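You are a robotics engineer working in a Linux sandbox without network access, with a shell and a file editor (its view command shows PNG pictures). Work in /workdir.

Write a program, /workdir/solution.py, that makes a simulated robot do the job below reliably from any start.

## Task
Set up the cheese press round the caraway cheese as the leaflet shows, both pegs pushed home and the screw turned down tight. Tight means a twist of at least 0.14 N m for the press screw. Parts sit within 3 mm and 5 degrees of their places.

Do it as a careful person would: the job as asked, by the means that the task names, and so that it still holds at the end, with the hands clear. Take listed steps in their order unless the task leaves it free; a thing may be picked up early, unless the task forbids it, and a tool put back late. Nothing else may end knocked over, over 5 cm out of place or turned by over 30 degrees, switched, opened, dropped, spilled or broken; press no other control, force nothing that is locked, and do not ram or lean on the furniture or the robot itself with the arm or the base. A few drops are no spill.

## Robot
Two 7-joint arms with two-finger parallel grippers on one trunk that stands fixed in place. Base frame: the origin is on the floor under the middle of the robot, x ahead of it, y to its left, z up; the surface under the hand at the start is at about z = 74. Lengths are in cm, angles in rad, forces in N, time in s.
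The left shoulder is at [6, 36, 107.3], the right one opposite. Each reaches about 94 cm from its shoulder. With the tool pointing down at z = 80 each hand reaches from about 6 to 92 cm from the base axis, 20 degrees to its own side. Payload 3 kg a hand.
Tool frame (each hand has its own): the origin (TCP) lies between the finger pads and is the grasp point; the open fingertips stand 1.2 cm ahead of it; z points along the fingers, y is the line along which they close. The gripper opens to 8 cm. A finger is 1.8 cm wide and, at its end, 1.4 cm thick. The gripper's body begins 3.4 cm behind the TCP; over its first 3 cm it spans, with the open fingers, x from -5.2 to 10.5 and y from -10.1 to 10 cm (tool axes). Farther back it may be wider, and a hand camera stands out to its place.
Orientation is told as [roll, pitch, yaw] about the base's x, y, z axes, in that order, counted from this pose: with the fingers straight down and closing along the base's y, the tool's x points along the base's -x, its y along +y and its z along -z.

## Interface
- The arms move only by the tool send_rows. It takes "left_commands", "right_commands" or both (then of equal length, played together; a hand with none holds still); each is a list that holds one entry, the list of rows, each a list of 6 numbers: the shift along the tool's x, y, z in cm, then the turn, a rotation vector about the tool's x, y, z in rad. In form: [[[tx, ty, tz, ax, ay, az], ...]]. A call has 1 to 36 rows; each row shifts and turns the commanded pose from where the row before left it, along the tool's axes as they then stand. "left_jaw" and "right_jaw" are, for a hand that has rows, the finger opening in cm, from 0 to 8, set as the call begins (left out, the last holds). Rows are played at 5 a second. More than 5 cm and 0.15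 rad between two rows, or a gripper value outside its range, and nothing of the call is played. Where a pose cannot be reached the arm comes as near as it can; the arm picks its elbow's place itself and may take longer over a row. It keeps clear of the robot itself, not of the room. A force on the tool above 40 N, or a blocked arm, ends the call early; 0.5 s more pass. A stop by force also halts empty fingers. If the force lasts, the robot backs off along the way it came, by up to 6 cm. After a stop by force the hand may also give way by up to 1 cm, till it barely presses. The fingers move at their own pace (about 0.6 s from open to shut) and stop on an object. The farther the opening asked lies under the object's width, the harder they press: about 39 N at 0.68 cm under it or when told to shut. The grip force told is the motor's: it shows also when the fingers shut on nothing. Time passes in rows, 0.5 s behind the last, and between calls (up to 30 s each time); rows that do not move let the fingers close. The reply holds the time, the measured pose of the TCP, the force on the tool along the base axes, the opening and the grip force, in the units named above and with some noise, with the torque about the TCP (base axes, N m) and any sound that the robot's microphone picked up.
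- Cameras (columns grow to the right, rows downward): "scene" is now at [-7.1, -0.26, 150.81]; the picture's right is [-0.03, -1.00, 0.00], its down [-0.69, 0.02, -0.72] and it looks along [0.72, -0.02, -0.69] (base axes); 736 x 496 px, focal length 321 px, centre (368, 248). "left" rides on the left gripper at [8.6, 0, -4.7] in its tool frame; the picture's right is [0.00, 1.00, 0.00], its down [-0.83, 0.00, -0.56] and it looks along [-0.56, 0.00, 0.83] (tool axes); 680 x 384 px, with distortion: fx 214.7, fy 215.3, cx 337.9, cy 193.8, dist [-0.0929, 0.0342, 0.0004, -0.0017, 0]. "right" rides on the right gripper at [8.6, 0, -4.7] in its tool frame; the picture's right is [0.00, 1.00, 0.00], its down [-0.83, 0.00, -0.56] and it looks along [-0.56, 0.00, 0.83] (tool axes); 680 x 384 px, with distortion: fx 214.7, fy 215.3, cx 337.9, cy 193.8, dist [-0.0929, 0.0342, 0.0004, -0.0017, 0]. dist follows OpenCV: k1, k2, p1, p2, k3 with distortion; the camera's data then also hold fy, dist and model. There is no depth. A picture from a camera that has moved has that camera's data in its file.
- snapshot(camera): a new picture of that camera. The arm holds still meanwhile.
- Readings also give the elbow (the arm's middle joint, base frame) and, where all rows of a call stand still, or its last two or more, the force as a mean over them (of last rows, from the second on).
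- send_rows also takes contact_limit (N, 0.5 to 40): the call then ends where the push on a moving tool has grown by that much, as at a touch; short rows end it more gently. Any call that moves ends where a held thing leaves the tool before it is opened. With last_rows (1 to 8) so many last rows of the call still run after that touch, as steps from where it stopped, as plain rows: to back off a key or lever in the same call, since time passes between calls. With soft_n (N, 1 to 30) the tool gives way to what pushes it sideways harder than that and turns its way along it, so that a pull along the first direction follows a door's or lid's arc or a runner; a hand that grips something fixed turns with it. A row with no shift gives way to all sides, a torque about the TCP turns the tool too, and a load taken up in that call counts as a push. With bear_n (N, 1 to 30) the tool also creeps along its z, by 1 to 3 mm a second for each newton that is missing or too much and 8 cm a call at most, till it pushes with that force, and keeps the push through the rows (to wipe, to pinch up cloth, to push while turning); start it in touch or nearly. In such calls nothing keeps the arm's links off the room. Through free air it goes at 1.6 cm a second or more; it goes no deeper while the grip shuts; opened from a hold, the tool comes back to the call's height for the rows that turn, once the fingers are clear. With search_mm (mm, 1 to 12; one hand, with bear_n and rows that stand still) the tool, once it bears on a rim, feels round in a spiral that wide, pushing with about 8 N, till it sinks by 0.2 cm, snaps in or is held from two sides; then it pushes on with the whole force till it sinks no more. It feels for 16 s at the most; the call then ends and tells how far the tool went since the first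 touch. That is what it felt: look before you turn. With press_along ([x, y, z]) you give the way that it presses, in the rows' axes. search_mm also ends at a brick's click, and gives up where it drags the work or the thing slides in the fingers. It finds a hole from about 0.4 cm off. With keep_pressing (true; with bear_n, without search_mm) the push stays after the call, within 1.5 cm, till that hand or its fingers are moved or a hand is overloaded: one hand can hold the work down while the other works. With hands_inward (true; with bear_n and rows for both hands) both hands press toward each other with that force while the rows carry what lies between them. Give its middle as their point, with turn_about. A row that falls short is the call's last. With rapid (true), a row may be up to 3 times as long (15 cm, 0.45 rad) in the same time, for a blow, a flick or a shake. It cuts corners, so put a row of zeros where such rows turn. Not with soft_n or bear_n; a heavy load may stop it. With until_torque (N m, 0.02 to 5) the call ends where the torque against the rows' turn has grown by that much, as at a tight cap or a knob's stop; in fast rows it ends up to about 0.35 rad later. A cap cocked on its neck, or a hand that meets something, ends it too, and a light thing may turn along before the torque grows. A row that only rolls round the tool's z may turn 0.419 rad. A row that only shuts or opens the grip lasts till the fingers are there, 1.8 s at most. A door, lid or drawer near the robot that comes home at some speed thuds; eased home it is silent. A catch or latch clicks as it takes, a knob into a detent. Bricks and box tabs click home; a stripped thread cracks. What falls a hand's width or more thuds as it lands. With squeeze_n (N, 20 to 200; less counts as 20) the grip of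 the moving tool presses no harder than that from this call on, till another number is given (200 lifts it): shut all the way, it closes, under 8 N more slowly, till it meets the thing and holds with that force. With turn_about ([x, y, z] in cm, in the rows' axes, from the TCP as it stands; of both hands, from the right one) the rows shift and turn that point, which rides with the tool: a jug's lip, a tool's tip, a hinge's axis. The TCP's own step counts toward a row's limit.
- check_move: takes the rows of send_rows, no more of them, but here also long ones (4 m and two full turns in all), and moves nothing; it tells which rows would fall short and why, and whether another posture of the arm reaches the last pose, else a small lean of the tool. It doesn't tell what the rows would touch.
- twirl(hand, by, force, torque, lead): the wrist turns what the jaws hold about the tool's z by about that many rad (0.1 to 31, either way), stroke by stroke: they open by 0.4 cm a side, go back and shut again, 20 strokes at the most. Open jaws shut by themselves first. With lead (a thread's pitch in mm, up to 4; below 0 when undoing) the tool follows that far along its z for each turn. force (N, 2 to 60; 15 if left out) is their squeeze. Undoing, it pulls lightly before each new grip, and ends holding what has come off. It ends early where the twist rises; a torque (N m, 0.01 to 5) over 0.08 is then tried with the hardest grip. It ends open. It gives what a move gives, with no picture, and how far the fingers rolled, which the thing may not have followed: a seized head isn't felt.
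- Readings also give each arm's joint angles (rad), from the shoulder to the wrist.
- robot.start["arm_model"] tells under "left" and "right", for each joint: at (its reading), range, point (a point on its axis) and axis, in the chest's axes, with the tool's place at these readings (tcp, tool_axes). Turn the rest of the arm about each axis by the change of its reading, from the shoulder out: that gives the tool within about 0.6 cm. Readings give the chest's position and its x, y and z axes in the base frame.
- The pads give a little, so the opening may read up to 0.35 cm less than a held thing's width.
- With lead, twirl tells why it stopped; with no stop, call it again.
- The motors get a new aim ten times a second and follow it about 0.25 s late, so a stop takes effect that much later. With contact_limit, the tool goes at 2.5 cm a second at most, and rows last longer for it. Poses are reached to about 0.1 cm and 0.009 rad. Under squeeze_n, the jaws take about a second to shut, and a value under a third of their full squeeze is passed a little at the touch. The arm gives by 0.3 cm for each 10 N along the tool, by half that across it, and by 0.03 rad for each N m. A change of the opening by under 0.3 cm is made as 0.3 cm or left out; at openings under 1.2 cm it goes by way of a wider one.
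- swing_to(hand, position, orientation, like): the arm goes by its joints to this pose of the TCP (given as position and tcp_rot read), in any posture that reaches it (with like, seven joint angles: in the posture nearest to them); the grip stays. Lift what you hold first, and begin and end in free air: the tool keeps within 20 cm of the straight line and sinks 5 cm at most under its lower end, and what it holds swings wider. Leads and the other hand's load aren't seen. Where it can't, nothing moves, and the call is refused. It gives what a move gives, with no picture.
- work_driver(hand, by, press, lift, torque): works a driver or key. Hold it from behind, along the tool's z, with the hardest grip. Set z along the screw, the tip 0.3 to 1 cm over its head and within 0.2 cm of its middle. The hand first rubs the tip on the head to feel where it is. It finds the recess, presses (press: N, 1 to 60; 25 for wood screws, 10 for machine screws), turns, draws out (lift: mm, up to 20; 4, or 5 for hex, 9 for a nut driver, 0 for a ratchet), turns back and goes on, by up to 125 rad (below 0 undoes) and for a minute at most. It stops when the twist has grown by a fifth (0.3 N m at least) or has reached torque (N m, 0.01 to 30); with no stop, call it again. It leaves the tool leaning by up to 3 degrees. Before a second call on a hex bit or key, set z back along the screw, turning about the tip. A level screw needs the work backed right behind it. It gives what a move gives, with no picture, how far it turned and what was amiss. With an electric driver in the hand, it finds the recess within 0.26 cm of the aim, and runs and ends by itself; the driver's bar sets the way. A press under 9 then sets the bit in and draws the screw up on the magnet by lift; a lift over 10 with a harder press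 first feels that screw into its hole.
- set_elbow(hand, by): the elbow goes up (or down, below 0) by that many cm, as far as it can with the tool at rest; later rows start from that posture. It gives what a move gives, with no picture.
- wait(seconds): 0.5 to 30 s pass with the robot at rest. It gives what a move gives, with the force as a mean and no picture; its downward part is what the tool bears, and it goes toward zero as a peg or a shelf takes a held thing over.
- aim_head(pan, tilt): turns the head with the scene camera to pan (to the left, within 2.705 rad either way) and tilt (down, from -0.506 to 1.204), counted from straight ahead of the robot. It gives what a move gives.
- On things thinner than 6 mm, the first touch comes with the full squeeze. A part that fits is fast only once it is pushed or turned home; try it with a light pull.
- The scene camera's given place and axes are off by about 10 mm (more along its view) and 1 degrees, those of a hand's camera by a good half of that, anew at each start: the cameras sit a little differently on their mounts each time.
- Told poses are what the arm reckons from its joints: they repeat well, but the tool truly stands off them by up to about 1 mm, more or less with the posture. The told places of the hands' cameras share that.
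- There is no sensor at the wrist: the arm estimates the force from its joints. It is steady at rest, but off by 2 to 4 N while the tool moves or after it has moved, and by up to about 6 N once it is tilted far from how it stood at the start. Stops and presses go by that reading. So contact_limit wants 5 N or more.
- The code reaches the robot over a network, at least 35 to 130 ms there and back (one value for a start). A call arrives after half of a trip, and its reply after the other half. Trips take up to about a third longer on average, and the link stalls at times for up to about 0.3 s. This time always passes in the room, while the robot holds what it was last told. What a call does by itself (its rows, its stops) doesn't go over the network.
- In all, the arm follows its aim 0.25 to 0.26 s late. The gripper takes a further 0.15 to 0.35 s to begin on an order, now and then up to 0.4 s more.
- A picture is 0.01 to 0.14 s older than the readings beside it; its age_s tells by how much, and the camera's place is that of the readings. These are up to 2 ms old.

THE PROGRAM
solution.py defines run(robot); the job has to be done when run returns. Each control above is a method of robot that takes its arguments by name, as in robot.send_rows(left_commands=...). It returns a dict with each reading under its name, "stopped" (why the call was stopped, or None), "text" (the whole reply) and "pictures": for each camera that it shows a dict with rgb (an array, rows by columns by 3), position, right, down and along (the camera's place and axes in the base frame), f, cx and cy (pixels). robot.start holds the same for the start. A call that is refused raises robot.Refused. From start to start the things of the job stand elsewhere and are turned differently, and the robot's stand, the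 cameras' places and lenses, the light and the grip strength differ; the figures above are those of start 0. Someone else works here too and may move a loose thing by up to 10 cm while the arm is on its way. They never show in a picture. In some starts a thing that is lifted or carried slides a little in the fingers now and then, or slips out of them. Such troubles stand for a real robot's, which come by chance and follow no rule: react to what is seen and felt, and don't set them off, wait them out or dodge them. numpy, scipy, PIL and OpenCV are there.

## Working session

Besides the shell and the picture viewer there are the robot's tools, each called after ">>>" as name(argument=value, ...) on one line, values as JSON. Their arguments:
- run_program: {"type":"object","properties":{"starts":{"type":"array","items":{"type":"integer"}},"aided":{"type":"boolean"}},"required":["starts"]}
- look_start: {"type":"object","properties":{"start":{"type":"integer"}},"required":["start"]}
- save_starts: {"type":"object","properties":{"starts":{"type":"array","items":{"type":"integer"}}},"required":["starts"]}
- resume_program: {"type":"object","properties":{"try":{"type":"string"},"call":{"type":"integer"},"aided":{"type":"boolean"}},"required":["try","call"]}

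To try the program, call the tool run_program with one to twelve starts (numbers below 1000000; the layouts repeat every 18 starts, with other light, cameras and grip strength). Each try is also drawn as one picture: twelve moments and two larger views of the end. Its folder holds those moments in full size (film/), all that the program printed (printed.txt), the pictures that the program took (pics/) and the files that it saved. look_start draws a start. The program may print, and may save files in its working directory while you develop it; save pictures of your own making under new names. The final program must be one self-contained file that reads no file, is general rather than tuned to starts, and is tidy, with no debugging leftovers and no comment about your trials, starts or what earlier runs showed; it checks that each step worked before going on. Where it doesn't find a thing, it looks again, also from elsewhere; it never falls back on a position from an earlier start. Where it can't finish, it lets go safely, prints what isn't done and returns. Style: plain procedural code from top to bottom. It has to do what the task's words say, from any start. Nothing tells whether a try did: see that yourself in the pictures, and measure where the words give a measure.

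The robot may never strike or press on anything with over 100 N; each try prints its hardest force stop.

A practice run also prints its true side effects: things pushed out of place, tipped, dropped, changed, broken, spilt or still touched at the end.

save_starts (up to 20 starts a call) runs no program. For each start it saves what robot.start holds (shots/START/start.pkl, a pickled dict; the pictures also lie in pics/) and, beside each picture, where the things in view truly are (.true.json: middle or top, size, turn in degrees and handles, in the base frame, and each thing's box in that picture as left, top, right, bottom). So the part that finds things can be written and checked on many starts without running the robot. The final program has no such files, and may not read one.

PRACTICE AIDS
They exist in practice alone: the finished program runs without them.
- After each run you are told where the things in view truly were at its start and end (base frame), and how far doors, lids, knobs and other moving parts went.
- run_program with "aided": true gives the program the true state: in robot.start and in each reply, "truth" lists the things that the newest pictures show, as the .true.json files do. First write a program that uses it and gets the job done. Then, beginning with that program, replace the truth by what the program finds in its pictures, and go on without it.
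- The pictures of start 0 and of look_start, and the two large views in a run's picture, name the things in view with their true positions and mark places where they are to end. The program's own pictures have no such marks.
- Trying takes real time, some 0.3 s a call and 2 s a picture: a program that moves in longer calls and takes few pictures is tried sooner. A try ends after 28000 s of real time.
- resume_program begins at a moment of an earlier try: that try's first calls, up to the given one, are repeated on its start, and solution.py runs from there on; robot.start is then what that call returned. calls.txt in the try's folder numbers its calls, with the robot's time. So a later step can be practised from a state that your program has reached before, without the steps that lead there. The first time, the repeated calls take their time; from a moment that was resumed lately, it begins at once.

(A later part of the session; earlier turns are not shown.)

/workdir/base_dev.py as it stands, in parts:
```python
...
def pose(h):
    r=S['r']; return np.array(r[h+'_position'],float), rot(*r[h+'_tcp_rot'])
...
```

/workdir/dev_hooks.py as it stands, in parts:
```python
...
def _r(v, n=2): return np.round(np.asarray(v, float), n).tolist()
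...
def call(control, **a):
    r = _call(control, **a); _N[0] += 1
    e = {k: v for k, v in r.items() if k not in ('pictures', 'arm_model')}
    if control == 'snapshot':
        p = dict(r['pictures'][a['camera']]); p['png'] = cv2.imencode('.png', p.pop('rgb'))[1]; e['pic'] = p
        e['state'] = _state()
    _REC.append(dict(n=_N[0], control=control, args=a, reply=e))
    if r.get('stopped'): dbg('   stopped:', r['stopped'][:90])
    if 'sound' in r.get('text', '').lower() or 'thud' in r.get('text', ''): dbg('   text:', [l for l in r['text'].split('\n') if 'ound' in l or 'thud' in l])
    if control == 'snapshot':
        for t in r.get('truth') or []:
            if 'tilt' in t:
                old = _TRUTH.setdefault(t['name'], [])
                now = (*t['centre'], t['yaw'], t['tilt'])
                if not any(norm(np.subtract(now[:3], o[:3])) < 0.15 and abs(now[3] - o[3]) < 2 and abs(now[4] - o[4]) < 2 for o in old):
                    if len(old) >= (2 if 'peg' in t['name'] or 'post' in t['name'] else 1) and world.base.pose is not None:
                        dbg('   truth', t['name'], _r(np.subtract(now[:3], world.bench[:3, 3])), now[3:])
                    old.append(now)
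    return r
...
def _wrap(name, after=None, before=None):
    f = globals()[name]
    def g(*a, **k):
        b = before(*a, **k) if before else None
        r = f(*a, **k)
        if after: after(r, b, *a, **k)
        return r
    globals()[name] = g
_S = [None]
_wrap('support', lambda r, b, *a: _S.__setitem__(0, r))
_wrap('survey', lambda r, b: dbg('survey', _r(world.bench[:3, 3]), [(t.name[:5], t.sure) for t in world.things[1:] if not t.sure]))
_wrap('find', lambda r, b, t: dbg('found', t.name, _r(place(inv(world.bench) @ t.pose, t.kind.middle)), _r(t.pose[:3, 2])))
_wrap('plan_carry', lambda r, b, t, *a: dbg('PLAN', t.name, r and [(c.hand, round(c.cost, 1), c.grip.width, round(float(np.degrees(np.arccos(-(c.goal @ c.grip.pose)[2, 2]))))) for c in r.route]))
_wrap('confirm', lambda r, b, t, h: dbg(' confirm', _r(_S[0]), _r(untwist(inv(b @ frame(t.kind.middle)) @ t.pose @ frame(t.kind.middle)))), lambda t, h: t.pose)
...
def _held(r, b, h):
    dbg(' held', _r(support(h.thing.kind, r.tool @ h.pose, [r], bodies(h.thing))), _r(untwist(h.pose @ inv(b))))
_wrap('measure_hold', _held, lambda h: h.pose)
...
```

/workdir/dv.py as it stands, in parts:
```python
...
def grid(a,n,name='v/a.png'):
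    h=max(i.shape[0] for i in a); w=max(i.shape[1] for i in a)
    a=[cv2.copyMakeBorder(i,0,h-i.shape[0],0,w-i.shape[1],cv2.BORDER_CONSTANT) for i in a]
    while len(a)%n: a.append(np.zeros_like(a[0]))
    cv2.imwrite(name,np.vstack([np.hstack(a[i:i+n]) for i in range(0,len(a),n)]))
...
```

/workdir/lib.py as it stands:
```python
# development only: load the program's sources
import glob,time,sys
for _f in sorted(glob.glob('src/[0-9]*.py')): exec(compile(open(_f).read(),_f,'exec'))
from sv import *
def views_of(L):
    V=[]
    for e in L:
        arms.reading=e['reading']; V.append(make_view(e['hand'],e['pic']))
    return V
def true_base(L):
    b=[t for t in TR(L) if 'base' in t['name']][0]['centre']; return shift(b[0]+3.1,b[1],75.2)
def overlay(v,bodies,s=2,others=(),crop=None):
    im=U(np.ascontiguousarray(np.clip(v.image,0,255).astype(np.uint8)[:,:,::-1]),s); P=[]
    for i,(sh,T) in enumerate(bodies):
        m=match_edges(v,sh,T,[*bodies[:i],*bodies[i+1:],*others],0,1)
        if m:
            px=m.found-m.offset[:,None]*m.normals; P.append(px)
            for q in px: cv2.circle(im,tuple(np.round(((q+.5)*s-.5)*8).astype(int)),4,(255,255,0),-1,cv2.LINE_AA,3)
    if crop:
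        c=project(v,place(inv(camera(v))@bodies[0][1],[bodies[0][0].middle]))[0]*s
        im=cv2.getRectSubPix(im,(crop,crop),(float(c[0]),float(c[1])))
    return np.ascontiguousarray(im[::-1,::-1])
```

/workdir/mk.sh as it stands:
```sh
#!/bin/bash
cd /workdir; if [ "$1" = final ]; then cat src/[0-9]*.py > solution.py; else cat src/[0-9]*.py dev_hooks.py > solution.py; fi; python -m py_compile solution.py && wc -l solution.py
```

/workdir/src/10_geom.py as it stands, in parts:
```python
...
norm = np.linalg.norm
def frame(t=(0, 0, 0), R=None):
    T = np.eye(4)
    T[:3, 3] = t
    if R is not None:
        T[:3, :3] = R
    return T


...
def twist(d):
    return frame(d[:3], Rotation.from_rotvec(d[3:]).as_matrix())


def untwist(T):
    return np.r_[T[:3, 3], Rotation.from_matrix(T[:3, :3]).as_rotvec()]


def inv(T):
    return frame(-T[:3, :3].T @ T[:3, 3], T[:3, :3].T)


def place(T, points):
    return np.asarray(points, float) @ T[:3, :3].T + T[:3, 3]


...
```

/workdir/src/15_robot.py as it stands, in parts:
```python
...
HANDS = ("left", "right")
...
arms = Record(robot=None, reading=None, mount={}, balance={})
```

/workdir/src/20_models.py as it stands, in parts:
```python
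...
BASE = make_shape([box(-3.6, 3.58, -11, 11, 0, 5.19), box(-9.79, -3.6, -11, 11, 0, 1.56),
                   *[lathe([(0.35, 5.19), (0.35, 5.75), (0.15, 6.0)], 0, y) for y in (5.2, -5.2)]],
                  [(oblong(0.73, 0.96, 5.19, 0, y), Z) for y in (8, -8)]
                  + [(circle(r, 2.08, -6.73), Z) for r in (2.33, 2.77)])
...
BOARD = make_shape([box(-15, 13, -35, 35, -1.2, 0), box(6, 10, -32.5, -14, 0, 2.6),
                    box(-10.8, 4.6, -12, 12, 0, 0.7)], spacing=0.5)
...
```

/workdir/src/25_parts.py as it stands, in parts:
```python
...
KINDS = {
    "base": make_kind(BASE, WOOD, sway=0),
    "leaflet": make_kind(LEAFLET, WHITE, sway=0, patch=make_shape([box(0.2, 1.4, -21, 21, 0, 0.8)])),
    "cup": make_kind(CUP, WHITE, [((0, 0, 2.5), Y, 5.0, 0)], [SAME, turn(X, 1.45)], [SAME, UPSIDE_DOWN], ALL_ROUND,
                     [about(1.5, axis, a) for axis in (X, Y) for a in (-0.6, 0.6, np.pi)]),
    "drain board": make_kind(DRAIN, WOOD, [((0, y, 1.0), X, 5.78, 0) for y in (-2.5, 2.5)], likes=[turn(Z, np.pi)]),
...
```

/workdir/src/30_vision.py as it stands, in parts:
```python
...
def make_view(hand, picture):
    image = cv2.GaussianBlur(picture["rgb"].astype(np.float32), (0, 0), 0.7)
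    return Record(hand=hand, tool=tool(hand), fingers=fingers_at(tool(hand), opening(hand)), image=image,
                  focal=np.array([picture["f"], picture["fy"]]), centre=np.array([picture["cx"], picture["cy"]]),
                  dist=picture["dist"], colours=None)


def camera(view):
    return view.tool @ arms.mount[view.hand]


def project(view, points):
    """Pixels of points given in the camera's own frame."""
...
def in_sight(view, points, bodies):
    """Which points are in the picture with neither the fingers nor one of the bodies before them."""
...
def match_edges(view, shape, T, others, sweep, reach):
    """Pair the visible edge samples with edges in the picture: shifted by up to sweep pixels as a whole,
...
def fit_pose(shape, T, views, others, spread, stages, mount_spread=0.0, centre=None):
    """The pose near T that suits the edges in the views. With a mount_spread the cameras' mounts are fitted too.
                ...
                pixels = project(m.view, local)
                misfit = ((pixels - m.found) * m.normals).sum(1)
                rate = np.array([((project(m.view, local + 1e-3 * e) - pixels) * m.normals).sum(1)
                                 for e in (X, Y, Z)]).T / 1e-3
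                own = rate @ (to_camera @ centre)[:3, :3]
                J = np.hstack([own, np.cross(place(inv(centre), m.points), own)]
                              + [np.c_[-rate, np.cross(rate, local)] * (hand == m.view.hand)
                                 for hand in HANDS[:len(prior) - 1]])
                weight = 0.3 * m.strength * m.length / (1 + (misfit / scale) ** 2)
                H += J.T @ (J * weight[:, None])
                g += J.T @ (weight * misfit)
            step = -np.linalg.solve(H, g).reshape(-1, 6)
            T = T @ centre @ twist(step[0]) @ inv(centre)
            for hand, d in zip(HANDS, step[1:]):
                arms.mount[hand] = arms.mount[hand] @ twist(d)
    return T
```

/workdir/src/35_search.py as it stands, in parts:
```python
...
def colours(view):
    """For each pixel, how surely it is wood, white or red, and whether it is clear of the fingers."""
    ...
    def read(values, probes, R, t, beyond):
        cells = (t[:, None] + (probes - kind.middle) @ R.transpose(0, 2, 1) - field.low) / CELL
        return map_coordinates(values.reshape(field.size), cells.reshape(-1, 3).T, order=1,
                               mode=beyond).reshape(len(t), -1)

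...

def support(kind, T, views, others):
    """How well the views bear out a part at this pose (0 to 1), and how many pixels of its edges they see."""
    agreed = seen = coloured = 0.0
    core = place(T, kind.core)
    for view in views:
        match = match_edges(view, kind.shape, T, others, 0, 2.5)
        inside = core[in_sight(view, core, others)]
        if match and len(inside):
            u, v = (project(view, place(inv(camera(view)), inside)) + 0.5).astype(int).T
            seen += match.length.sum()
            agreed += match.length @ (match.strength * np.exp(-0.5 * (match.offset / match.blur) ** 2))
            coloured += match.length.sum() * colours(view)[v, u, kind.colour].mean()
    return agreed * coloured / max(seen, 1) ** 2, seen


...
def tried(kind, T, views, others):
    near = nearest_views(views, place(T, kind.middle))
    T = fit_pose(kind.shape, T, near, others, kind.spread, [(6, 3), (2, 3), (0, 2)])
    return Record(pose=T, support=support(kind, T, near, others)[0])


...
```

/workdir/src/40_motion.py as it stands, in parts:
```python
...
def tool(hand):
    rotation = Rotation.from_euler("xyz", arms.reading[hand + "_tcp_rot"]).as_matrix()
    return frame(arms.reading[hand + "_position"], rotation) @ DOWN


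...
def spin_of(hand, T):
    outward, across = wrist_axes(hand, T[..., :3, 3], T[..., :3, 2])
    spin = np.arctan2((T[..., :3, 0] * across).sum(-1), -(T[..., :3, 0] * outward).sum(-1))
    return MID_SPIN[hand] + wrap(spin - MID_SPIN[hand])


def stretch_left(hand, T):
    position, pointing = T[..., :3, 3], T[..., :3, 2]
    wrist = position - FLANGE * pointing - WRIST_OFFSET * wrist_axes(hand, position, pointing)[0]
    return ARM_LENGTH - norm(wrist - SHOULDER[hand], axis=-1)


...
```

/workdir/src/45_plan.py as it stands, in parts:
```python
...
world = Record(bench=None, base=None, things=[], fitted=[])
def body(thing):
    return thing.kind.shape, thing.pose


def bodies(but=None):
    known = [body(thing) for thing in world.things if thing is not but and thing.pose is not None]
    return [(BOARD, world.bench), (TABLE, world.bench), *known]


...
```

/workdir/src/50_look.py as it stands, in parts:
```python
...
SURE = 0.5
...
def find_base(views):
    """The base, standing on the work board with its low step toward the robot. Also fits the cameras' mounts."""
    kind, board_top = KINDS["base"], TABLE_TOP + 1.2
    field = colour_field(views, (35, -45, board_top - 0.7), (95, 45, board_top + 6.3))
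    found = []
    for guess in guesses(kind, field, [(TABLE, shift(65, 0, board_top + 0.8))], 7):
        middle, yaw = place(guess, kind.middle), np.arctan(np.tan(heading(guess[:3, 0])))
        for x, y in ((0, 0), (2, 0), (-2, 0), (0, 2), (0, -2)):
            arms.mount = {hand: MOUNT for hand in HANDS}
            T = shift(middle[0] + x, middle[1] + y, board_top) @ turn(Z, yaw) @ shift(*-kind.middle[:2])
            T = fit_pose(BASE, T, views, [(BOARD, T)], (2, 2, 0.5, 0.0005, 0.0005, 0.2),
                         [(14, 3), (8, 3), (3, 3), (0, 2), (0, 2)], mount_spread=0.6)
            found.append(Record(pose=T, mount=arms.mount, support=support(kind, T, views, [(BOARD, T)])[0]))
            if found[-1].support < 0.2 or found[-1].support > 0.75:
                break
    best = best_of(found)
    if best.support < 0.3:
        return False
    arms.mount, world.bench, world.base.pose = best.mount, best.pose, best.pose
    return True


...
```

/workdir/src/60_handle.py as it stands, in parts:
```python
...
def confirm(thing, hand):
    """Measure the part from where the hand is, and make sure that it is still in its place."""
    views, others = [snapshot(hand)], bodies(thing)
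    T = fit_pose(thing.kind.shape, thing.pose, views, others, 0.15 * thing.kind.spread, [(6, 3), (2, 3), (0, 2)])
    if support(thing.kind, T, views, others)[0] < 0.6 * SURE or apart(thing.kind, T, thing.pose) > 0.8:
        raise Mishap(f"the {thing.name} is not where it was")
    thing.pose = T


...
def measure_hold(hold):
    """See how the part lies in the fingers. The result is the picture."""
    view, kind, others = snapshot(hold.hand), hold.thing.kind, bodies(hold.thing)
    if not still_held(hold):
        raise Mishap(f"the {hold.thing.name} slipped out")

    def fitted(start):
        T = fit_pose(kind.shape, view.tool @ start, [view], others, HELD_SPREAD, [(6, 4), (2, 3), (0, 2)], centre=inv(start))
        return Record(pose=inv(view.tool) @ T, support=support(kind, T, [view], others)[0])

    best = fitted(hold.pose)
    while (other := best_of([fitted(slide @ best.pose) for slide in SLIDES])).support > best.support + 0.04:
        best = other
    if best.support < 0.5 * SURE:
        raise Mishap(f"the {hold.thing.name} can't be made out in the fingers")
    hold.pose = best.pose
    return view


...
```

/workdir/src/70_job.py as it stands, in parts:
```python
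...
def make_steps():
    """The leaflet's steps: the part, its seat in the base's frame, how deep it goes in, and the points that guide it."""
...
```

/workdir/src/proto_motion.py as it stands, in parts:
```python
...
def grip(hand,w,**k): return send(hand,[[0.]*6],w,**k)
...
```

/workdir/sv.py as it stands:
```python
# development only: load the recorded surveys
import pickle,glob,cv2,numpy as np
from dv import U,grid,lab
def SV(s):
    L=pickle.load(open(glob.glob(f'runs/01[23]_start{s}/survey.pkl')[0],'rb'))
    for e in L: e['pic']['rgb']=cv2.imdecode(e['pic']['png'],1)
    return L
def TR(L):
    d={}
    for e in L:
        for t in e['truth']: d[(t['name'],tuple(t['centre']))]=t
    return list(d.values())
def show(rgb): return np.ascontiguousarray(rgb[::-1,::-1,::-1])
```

```bash
cd /workdir && cat > rp.py <<'EOF'
# development only: load a run's record and restore the program's state at a snapshot
exec(open('lib.py').read())
def REC(run):
    d=sorted(glob.glob(f'runs/{run}*/rec.pkl'))[0]; return {e['n']:e for e in pickle.load(open(d,'rb'))}
def restore(e):
    st=e['reply']['state']; arms.mount=dict(st['mount']); arms.balance=dict(st['balance']); world.bench=st['bench']; arms.reading=st['reading']
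    world.things=[Record(name=n,kind=KINDS[n],pose=T,sure=s,used=u,failed=[]) for n,T,s,u in st['things']]
    world.base=world.things[0]; world.fitted=[world.things[i] for i in st['fitted']]
    h=st['hold']; world.hold=h and Record(hand=h['hand'],thing=world.things[h['i']],pose=h['pose'],width=h['width'])
def VIEW(e):
    arms.reading=e['reply']['state']['reading']; p=dict(e['reply']['pic']); p['rgb']=cv2.imdecode(p['png'],1); return make_view(e['args']['camera'],p)
def snaps(R,a=0,b=1e9): return [n for n,e in R.items() if e['control']=='snapshot' and a<=n<=b]
def r2(v,n=2): return np.round(np.asarray(v,float),n).tolist()
EOF
cat > /tmp/d.py <<'EOF'
exec(open('rp.py').read())
R=REC('015')
for n in (174,176,177,178):
    e=R[n]; print(n,e['control'],{k:(len(v[0]) if 'comm' in k else v) for k,v in e['args'].items()}, e['reply'].get('left_position'),e['reply'].get('left_tcp_rot'),e['reply'].get('left_joint angles'))
print(R[176]['reply']['text'][:600])
arms.reading=R[174]['reply']; T=tool('left')
for r in R[176]['args']['left_commands'][0]: T=T@twist(np.array(r))
print(T.round(2),spin_of('left',T),stretch_left('left',T))
ims=[]
for n in (63,142,162,166,236,197):
    restore(R[n]); v=VIEW(R[n]); h=world.hold; ims.append(overlay(v,[(h.thing.kind.shape,v.tool@h.pose)]+bodies(h.thing)[2:],1))
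    m=match_edges(v,h.thing.kind.shape,v.tool@h.pose,bodies(h.thing),0,2.5); print(n,m.length@(m.strength*np.exp(-.5*(m.offset/m.blur)**2))/m.length.sum(),m.length@m.strength/m.length.sum())
grid(ims,2)
EOF
python /tmp/d.py
```

```text
174 send_rows {'left_commands': 7, 'left_jaw': 8.0} [61.73, -1.28, 98.78] [0.002, -0.098, 0.799] [2.841, -0.88, -1.906, 1.618, -0.956, 1.318, 1.915]
176 send_rows {'left_commands': 31, 'left_jaw': 2.99} [58.89, -6.04, 94.99] [0.05, -0.024, -0.548] [2.855, -1.368, -1.555, 1.595, -1.421, 1.599, 0.763]
177 send_rows {'left_commands': 17} [39.78, 37.8, 103.17] [0.004, -0.004, -0.002] [1.253, -1.436, -1.052, 2.66, -1.052, 1.681, 0.834]
178 send_rows {'right_commands': 10, 'right_jaw': 8.0} [39.75, 37.85, 103.17] [0.005, -0.003, 0.004] [1.251, -1.435, -1.052, 2.66, -1.052, 1.679, 0.838]
time_s: 340.1
left_position: [58.89, -6.04, 94.99]
left_tcp_rot: [0.05, -0.024, -0.548]
left_force: [0.1, 1.1, 0.6]
left_wrist_torque: [-0.13, -0.11, -0.15]
left_width: 3.03
left_finger_force: 0.1
left_joint angles: [2.855, -1.368, -1.555, 1.595, -1.421, 1.599, 0.763]
left_elbow: [38.02, 36.8, 113.81]
left hand out of reach, approached as far as the arm can: row 11 (row 11: joint 1 at its end (1 is at the shoulder); short by 0.4 cm and 0.052 rad)
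right_position: [39.9, -37.93, 102.95]
right_tcp_rot: [0.003, 0.0, 0.0]
right_force: [-0.2, 1.9, 0.9]
right_wrist_torque: [-0.13, -0.19, 0.35]
right_
[[ 1.000e+00 -1.000e-02  0.000e+00  5.273e+01]
 [-1.000e-02 -1.000e+00 -5.000e-02 -1.570e+01]
 [ 0.000e+00  5.000e-02 -1.000e+00  8.777e+01]
 [ 0.000e+00  0.000e+00  0.000e+00  1.000e+00]] -2.3218506962931933 11.719738374252458
63 0.76740405051845 0.8215699150242155
142 0.7861388727340801 0.9121034600167061
162 0.8519618033484382 0.8997877430730136
166 0.8567827604328021 0.9101295134787283
236 0.8054321392904022 0.8827720451616182
197 0.854656899103773 0.8736664907182207
```

View /workdir/v/a.png

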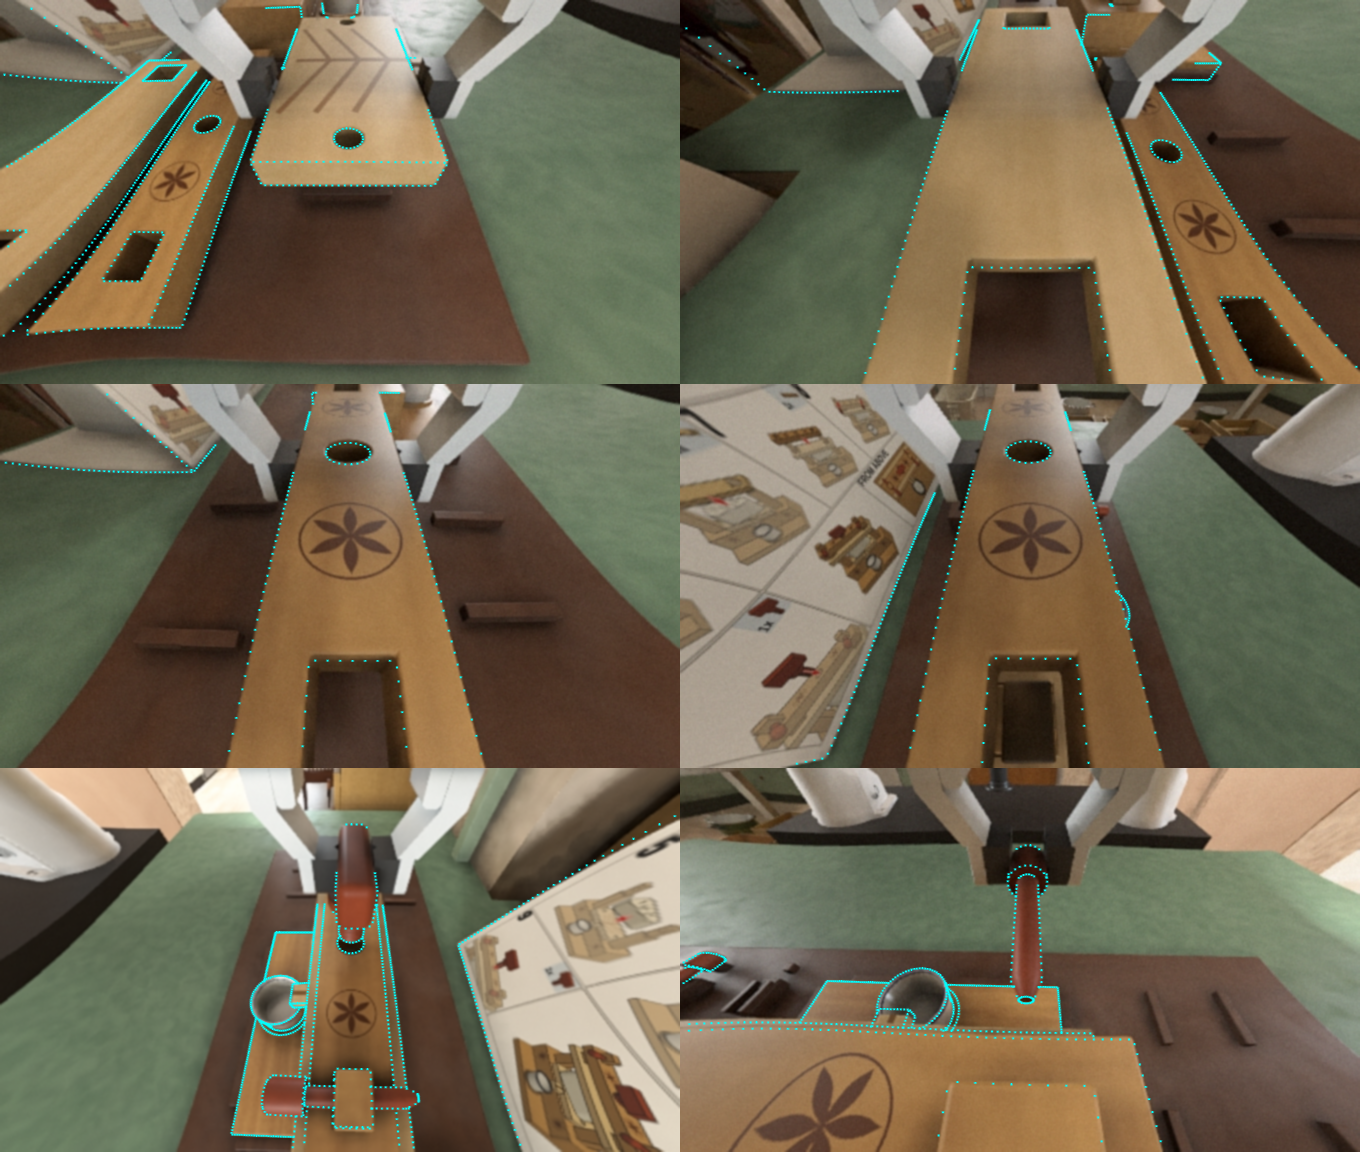

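```bash
cd /workdir && cat > /tmp/d.py <<'EOF'
exec(open('rp.py').read())
R=REC('015')
st=pickle.load(open('shots/12/start.pkl','rb')); print([[round(x,2) for x in j['range']] for j in st['arm_model']['left']['joints']] if 'joints' in st['arm_model']['left'] else st['arm_model']['left'])
for h in HANDS:
    last=None
    for n,e in R.items():
        r=e['reply']
        if h+'_position' in r and (last is None or norm(np.subtract(r[h+'_position'],last))>9) and (n<80 or h=='left'):
            last=r[h+'_position']; print(h[0],n,np.round(last).astype(int),r2(r[h+'_joint angles'],1),np.round(r[h+'_elbow']).astype(int))
EOF
python /tmp/d.py | cut -c1-900
```

```text
{'at': [0.27681, 0.24068, 0.0843, 1.90555, -0.02339, 0.99658, 0.37106], 'range': [[-2.86234, 2.86234], [-1.72788, 1.72788], [-2.86234, 2.86234], [0.10472, 3.03687], [-2.86234, 2.86234], [-0.57596, 3.12414], [-3.64774, 2.07694]], 'point': [[6.0, 36.0, 0.0], [6.0, 36.0, 0.0], [13.25, 33.94, 30.69], [20.74, 31.09, 28.73], [55.02, 17.94, 14.78], [55.02, 17.94, 14.78], [63.21, 14.74, 4.08]], 'axis': [[0.0, 0.0, -1.0], [0.2733, 0.9619, 0.0], [-0.2293, 0.0652, -0.9712], [0.351, 0.9362, -0.0201], [-0.7821, 0.3049, 0.5435], [0.3629, 0.9318, -0.0005], [0.0005, 0.0003, 1.0]], 'slides': [False, False, False, False, False, False, False], 'tcp': [63.21, 14.74, -5.92], 'tool_axes': [[-1.0, 0.0003, 0.0005], [0.0003, 1.0, -0.0003], [-0.0005, -0.0003, -1.0]]}
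l 1 [ 40  38 103] [0.1, -0.6, -0.1, 2.8, -0.1, 1.0, -0.0] [ -6  38 138]
l 3 [ 45  12 104] [0.3, -0.2, 0.3, 2.4, 0.1, 1.0, 0.5] [  6  34 140]
l 5 [ 40  38 103] [0.0, -0.6, -0.1, 2.8, -0.1, 1.0, -0.0] [ -6  37 138]
l 9 [54  6 92] [0.4, 0.2, 0.1, 2.4, -0.1, 0.3, 0.1] [ 18  29 137]
l 11 [59 -2 95] [0.6, 0.4, 0.0, 1.8, 0.1, 1.0, 1.1] [ 23  24 132]
l 17 [64 29 96] [0.0, 0.2, 0.1, 2.0, -0.1, 0.9, -1.1] [ 21  35 136]
l 23 [ 40  38 103] [0.2, -0.6, -0.2, 2.8, -0.2, 1.0, 0.1] [ -6  40 138]
l 58 [58 27 84] [0.4, 0.3, -0.2, 2.3, 0.2, 0.5, -1.5] [ 24  30 134]
l 65 [65  4 85] [0.6, 0.7, -0.1, 1.7, 0.1, 0.7, -1.2] [ 28  22 127]
l 73 [58  1 91] [1.3, 0.5, -0.7, 2.2, 0.1, 0.3, 0.6] [ 16  18 133]
l 77 [ 40  38 103] [0.8, -0.9, -0.8, 2.7, -0.6, 1.2, 0.5] [ -4  55 132]
l 137 [73 24 84] [2.5, -1.1, -2.2, 1.6, -1.0, 1.1, -0.9] [ 34  47 119]
l 143 [73 25 95] [2.5, -0.9, -2.0, 1.6, -0.9, 1.2, -0.9] [ 32  47 124]
l 144 [65  1 95] [2.8, -0.9, -2.0, 1.6, -0.9, 1.2, -0.6] [ 34  37 124]
l 156 [66 25 92] [2.2, -1.2, -1.7, 1.9, -1.2, 1.3, -0.7] [ 30  55 119]
l 157 [66 24 83] [2.2, -1.2, -1.8, 1.9, -1.3, 1.2, -0.7] [ 31  55 116]
l 163 [66 24 95] [2.2, -1.1, -1.7, 1.9, -1.2, 1.4, -0.7] [ 29  55 120]
l 164 [65  1 95] [2.8, -1.2, -1.8, 1.5, -1.1, 1.4, -0.5] [ 36  39 119]
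l 176 [59 -6 95] [2.9, -1.4, -1.6, 1.6, -1.4, 1.6, 0.8] [ 38  37 114]
l 177 [ 40  38 103] [1.3, -1.4, -1.1, 2.7, -1.1, 1.7, 0.8] [  3  68 116]
l 187 [ 53 -16  85] [1.0, 0.7, -0.2, 1.6, 0.2, 0.8, -2.4] [ 22  14 125]
l 195 [57  9 92] [0.8, 0.3, -0.3, 2.1, 0.2, 0.8, -2.7] [ 20  26 135]
l 201 [ 62   3 100] [1.1, 0.4, -0.6, 1.9, 0.3, 0.9, -0.5] [ 18  22 134]
l 207 [ 40  38 103] [0.9, -1.0, -0.9, 2.7, -0.7, 1.3, 0.6] [ -3  58 129]
r 1 [ 56 -29 104] [0.1, -0.1, 0.1, 2.3, 0.0, 1.0, 0.1] [ 11 -35 140]
r 2 [ 40 -38 103] [0.0, -0.6, -0.1, 2.8, -0.0, 1.0, -0.0] [ -6 -36 138]
r 6 [ 45 -12 104] [0.2, -0.2, 0.3, 2.4, 0.1, 1.0, 0.5] [  6 -33 140]
r 8 [ 40 -38 103] [-0.0, -0.6, -0.1, 2.8, -0.0, 1.0, -0.0] [ -6 -36 138]
r 24 [54 -5 92] [0.4, 0.2, 0.2, 2.4, -0.1, 0.3, 0.1] [ 19 -29 137]
r 26 [62 -4 95] [0.3, 0.5, 0.3, 1.8, -0.3, 1.0, -1.0] [ 26 -28 132]
r 32 [ 62 -20  96] [0.4, 0.2, -0.1, 2.0, 0.2, 0.9, 1.1] [ 21 -31 136]
r 38 [ 65 -28  84] [0.2, 0.5, -0.1, 2.1, 0.0, 0.6, -0.4] [ 28 -32 132]
r 45 [58  1 85] [0.6, 0.6, -0.0, 1.9, -0.0, 0.7, 0.4] [ 25 -22 130]
r 57 [ 40 -38 103] [-0.0, -0.6, -0.0, 2.8, -0.0, 1.0, -0.0] [ -5 -36 138]
r 78 [ 72 -16  92] [0.2, 0.5, 0.1, 1.8, -0.2, 0.7, 0.4] [ 28 -30 131]
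```

```bash
cd /workdir && python - <<'EOF'
def sub(f,a,b):
    s=open(f).read(); assert a in s,(f,a); open(f,'w').write(s.replace(a,b,1))
sub('src/30_vision.py','weight = 0.3 * m.strength','weight = 0.05 * m.strength')
sub('src/35_search.py','''def support(kind, T, views, others):
    """How well the views bear out a part at this pose (0 to 1), and how many pixels of its edges they see."""
    agreed = seen = coloured = 0.0
    core = place(T, kind.core)
    for view in views:
        match = match_edges(view, kind.shape, T, others, 0, 2.5)
        inside = core[in_sight(view, core, others)]
        if match and len(inside):
            u, v = (project(view, place(inv(camera(view)), inside)) + 0.5).astype(int).T
            seen += match.length.sum()
            agreed += match.length @ (match.strength * np.exp(-0.5 * (match.offset / match.blur) ** 2))
            coloured += match.length.sum() * colours(view)[v, u, kind.colour].mean()
    return agreed * coloured / max(seen, 1) ** 2, seen
''','''def evidence(kind, T, views, others):
    """How many pixels of a part's edges the views should show, the share that they do show, and how its colour suits."""
    agreed = seen = coloured = 0.0
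    core = place(T, kind.core)
    for view in views:
        match = match_edges(view, kind.shape, T, others, 0, 2.5)
        inside = core[in_sight(view, core, others)]
        if match and len(inside):
            u, v = (project(view, place(inv(camera(view)), inside)) + 0.5).astype(int).T
            seen += match.length.sum()
            agreed += match.length @ (match.strength * np.exp(-0.5 * (match.offset / match.blur) ** 2))
            coloured += match.length.sum() * colours(view)[v, u, kind.colour].mean()
    return Record(seen=seen, edges=agreed / max(seen, 1), colour=coloured / max(seen, 1))


def support(kind, T, views, others):
    """How well the views bear out a part at this pose, from 0 to 1."""
    found = evidence(kind, T, views, others)
    return found.edges * found.colour
''')
sub('src/35_search.py','support(kind, T, near, others)[0]','support(kind, T, near, others)')
sub('src/50_look.py','[(BOARD, T)])[0]))','[(BOARD, T)])))')
sub('src/60_handle.py','views, others)[0] < 0.6','views, others) < 0.6')
sub('src/60_handle.py','support=support(kind, T, [view], others)[0])','support=evidence(kind, T, [view], others).edges)')
sub('src/60_handle.py','best.support < 0.5 * SURE','best.support < 0.8 * SURE')
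sub('dev_hooks.py',"_wrap('support', lambda r, b, *a: _S.__setitem__(0, r))","_wrap('evidence', lambda r, b, *a: _S.__setitem__(0, (r.edges, r.colour)))")
sub('dev_hooks.py',"_r(support(h.thing.kind, r.tool @ h.pose, [r], bodies(h.thing)))","_r(evidence(h.thing.kind, r.tool @ h.pose, [r], bodies(h.thing)).edges)")
sub('dev_hooks.py',"round(c.cost, 1), c.grip.width,","_r(c.cost, 1), _r(c.grip.width),")
EOF
cat > /tmp/d.py <<'EOF'
exec(open('rp.py').read())
R=REC('015')
steps=make_steps()
ims=[]
for last in (76,115,135,155,175,226,245):
    N=snaps(R,last-5,last)[-3:]; restore(R[N[0]]); V=[VIEW(R[n]) for n in N]
    B=world.base.pose=fit_pose(BASE,world.base.pose,V,bodies(world.base),.15*KINDS['base'].spread,[(3,3),(0,3),(0,2)])
    o=[]; th=world.fitted[1:]
    for st,t in zip(steps,th): t.pose=B@st.seat
    for st,t in zip(steps,th):
        oth=bodies(t); k=t.kind
        A=fit_pose(k.shape,t.pose,V,oth,(.15,.15,.005,.001,.001,.03),[(2,3),(0,2),(0,2)]); F=fit_pose(k.shape,t.pose,V,oth,.15*k.spread,[(3,3),(0,3),(0,2)])
        a,f=evidence(k,A,V,oth),evidence(k,F,V,oth); c=frame(k.middle)
        o.append(f"{t.name[:3]} {a.seen:.0f} {a.edges:.2f}/{f.edges:.2f} c{a.colour:.2f} {r2(untwist(inv(t.pose@c)@A@c)[[0,1,5]])} {r2(untwist(inv(t.pose@c)@F@c)[2:5])}".replace('0.','.').replace(', ',','))
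    print(last,' | '.join(o))
for v in V: ims.append(overlay(v,[body(t) for t in [world.fitted[5]]+world.fitted[:5]+world.fitted[6:]],3,crop=760))
grid(ims,3)
EOF
python /tmp/d.py
```

```text
76 dra 2161 .29/.27 c.59 [-.14,.0,-.0] [-.02,-.01,-.02] | cup 754 .29/.29 c.07 [.2,.02,.0] [.02,-.01,.01]
115 dra 1760 .29/.29 c.61 [-.17,-.0,-.0] [.01,-.01,.01] | pos 1594 .18/.20 c.37 [.03,-.05,.01] [.1,-.01,-.02] | pos 1178 .65/.66 c1.00 [.1,.01,-.01] [.05,-.0,.0] | cup 422 .12/.13 c.00 [-.0,-.05,-.0] [.08,.01,.0]
135 dra 1757 .28/.28 c.61 [-.17,-.01,.0] [-.01,-.01,-.0] | che 644 .30/.29 c.88 [-.06,.0,.01] [-.0,-.01,-.0] | pos 1139 .61/.65 c.96 [.08,.0,.01] [.08,-.01,.0] | pos 1241 .60/.62 c1.00 [-.03,.02,.0] [.05,-.0,-.01] | cup 498 .19/.21 c1.00 [-.08,.02,.0] [.06,-.01,.03]
155 pre 2427 .30/.30 c.76 [-.15,.1,-.0] [-.16,.02,-.01] | dra 1514 .43/.46 c.73 [.09,.04,-.0] [.16,.0,-.04] | che 344 .31/.31 c.00 [.06,-.25,-.0] [-.05,-.01,.0] | pos 1322 .47/.48 c1.00 [-.06,.05,-.0] [.03,-.0,-.01] | pos 1438 .18/.21 c.34 [.11,.01,-.0] [-.08,.01,.03] | cup 636 .06/.06 c.03 [.02,-.01,.0] [.01,-.0,-.0]
175 pre 2097 .29/.31 c.75 [-.14,.02,-.0] [-.05,.02,-.01] | cro 1874 .41/.41 c.85 [.05,.0,.0] [.01,.0,.01] | dra 536 .08/.10 c.12 [.11,.02,-.01] [.07,.02,.01] | che 189 .13/.13 c.00 [-.01,-.01,.0] [-.02,-.0,.0] | pos 589 .06/.07 c.91 [.01,-.03,.0] [.01,.01,-.02] | pos 1427 .21/.22 c.39 [-.05,-.07,.01] [-.09,-.01,.0] | cup 627 .17/.17 c.03 [.01,-.0,.0] [-.03,-.01,-.0]
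226 pre 1989 .29/.31 c.78 [-.15,.01,-.0] [-.04,.03,-.0] | cro 1586 .32/.41 c.84 [-.12,.02,.01] [-.26,.01,.06] | dra 526 .05/.07 c.14 [-.03,.0,.01] [.01,-.01,.03] | che 180 .06/.07 c.00 [.01,.0,.0] [-.02,.0,-.0] | pos 522 .13/.18 c.85 [-.08,-.04,.0] [-.02,-.02,-.02] | pos 1269 .20/.21 c.39 [-.06,-.05,-.0] [-.03,.01,-.02] | cup 574 .17/.19 c.03 [.03,-.01,-.0] [.08,.0,-.01] | peg 430 .51/.53 c.77 [-.06,.04,-.0] [-.04,.01,-.0] | peg 437 .41/.45 c.79 [-.13,.05,.0] [.08,-.01,-.0]
245 pre 1969 .31/.31 c.77 [-.17,.03,-.0] [-.06,.0,.01] | cro 1547 .31/.29 c.83 [-.13,.05,.01] [.21,.01,-.06] | dra 504 .06/.07 c.17 [.11,.01,.0] [.06,.01,.02] | che 182 .08/.08 c.00 [.0,-.01,-.0] [.0,.0,-.0] | pos 491 .20/.20 c1.00 [.03,.01,-.0] [.01,.0,.0] | pos 1249 .23/.24 c.08 [-.1,.03,.0] [-.11,-.01,-.01] | cup 554 .18/.20 c.01 [.07,-.06,-.0] [.1,-.0,.01] | scr 686 .25/.25 c.46 [-.1,.19,-.0] [-.05,.01,-.01] | peg 431 .37/.47 c.77 [-.09,.19,-.0] [.03,-.06,-.01] | peg 0 .00/.00 c.00 [.0,.0,.0] [.0,.0,.0]
```

View /workdir/v/a.png

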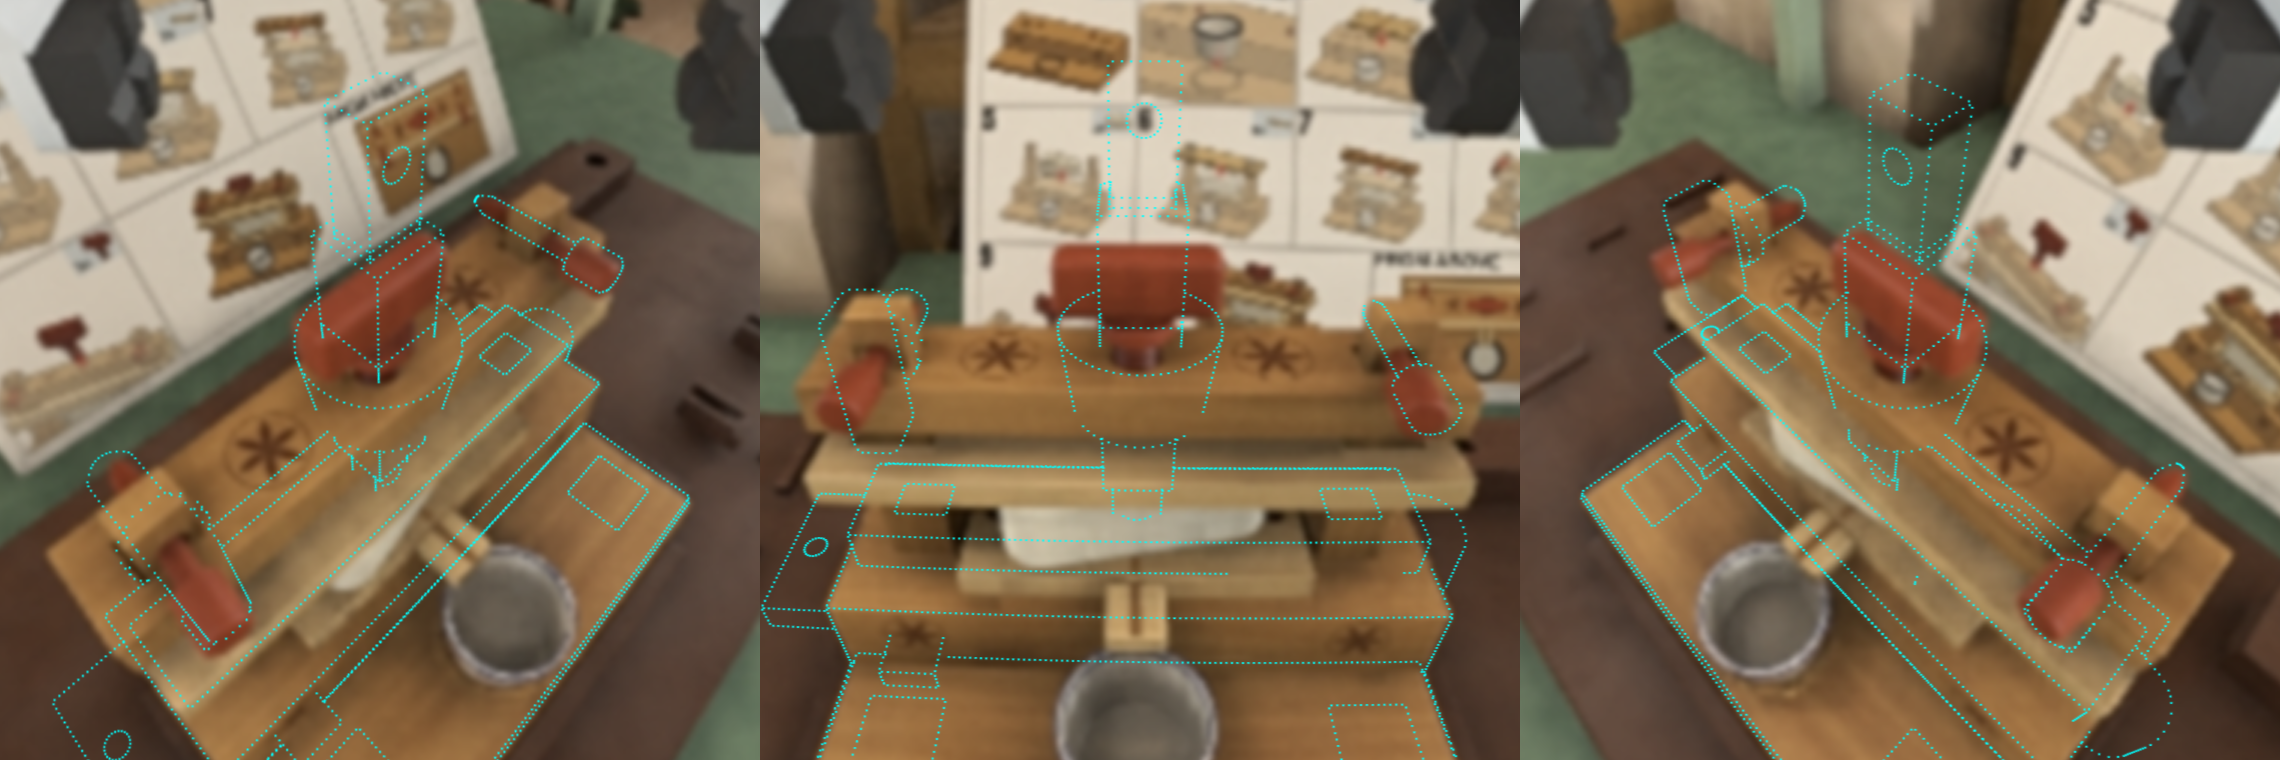

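```bash
cd /workdir && cat >> rp.py <<'EOF'
def assign(steps):
    for st in steps:
        c=[t for t in world.fitted if t.name==st.name and norm(place(inv(world.base.pose)@t.pose,t.kind.shape.middle)-place(st.seat,t.kind.shape.middle))<5]
        st.thing=c[0] if c else None
    return [st for st in steps if st.thing]
EOF
python - <<'EOF'
s=open('/tmp/d.py').read()
s=s.replace("o=[]; th=world.fitted[1:]","o=[]; S=assign(steps); th=[x.thing for x in S]").replace("zip(steps,th)","zip(S,th)").replace("(76,115,135,155,175,226,245)","(135,155,245)")
s=s.replace("[world.fitted[5]]+world.fitted[:5]+world.fitted[6:]],3,crop=760","th[4:]+th[:4]+[world.base]],3,crop=660")
open('/tmp/d.py','w').write(s)
EOF
python /tmp/d.py
```

```text
135 cup 514 .82/.91 c.96 [-.04,.03,-.0] [.12,-.0,-.0] | dra 1275 .66/.67 c.97 [.08,.03,-.0] [.09,.01,-.01] | pos 1126 .62/.65 c.99 [.08,.0,.01] [.08,-.0,.0] | pos 1214 .61/.63 c1.00 [-.03,.02,.0] [.05,-.0,-.01] | che 796 .90/.94 c1.00 [.06,-.0,-.01] [.08,-.01,.01]
155 cup 532 .80/.91 c.73 [-.03,.04,.0] [.16,.0,.01] | dra 1047 .60/.60 c.89 [.09,.04,-.0] [.07,-.0,-.0] | pos 1057 .66/.67 c1.00 [.04,-.04,.0] [.05,.0,-.0] | pos 1078 .56/.56 c1.00 [-.06,.05,-.0] [.03,-.0,-.01] | che 300 .90/.96 c1.00 [.02,-.01,-.01] [.08,.0,.01] | pre 2678 .84/.85 c1.00 [.1,-.02,-.0] [.03,.0,-.0]
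245 cup 443 .85/.89 c.96 [-.04,.03,.0] [.1,-.0,-.01] | dra 803 .56/.55 c.96 [.01,.07,.02] [.06,-.0,-.02] | pos 413 .75/.75 c1.00 [-.03,.02,-.0] [.01,-.0,-.01] | pos 419 .66/.67 c1.00 [-.05,.03,-.0] [.01,.0,-.01] | che 219 .94/.96 c1.00 [.01,.0,-.0] [.05,.0,.01] | pre 1129 .73/.79 c.99 [.14,.02,.0] [-.04,.0,.04] | cro 1941 .63/.63 c.99 [.05,.09,-.0] [.05,-.0,-.0] | peg 305 .44/.56 c.96 [-.07,.2,-.0] [.08,-.06,.0] | peg 323 .46/.58 c.96 [-.09,.19,.0] [.02,-.05,-.0] | scr 641 .68/.72 c1.00 [.08,.01,-.0] [-.08,-.0,.0]
```

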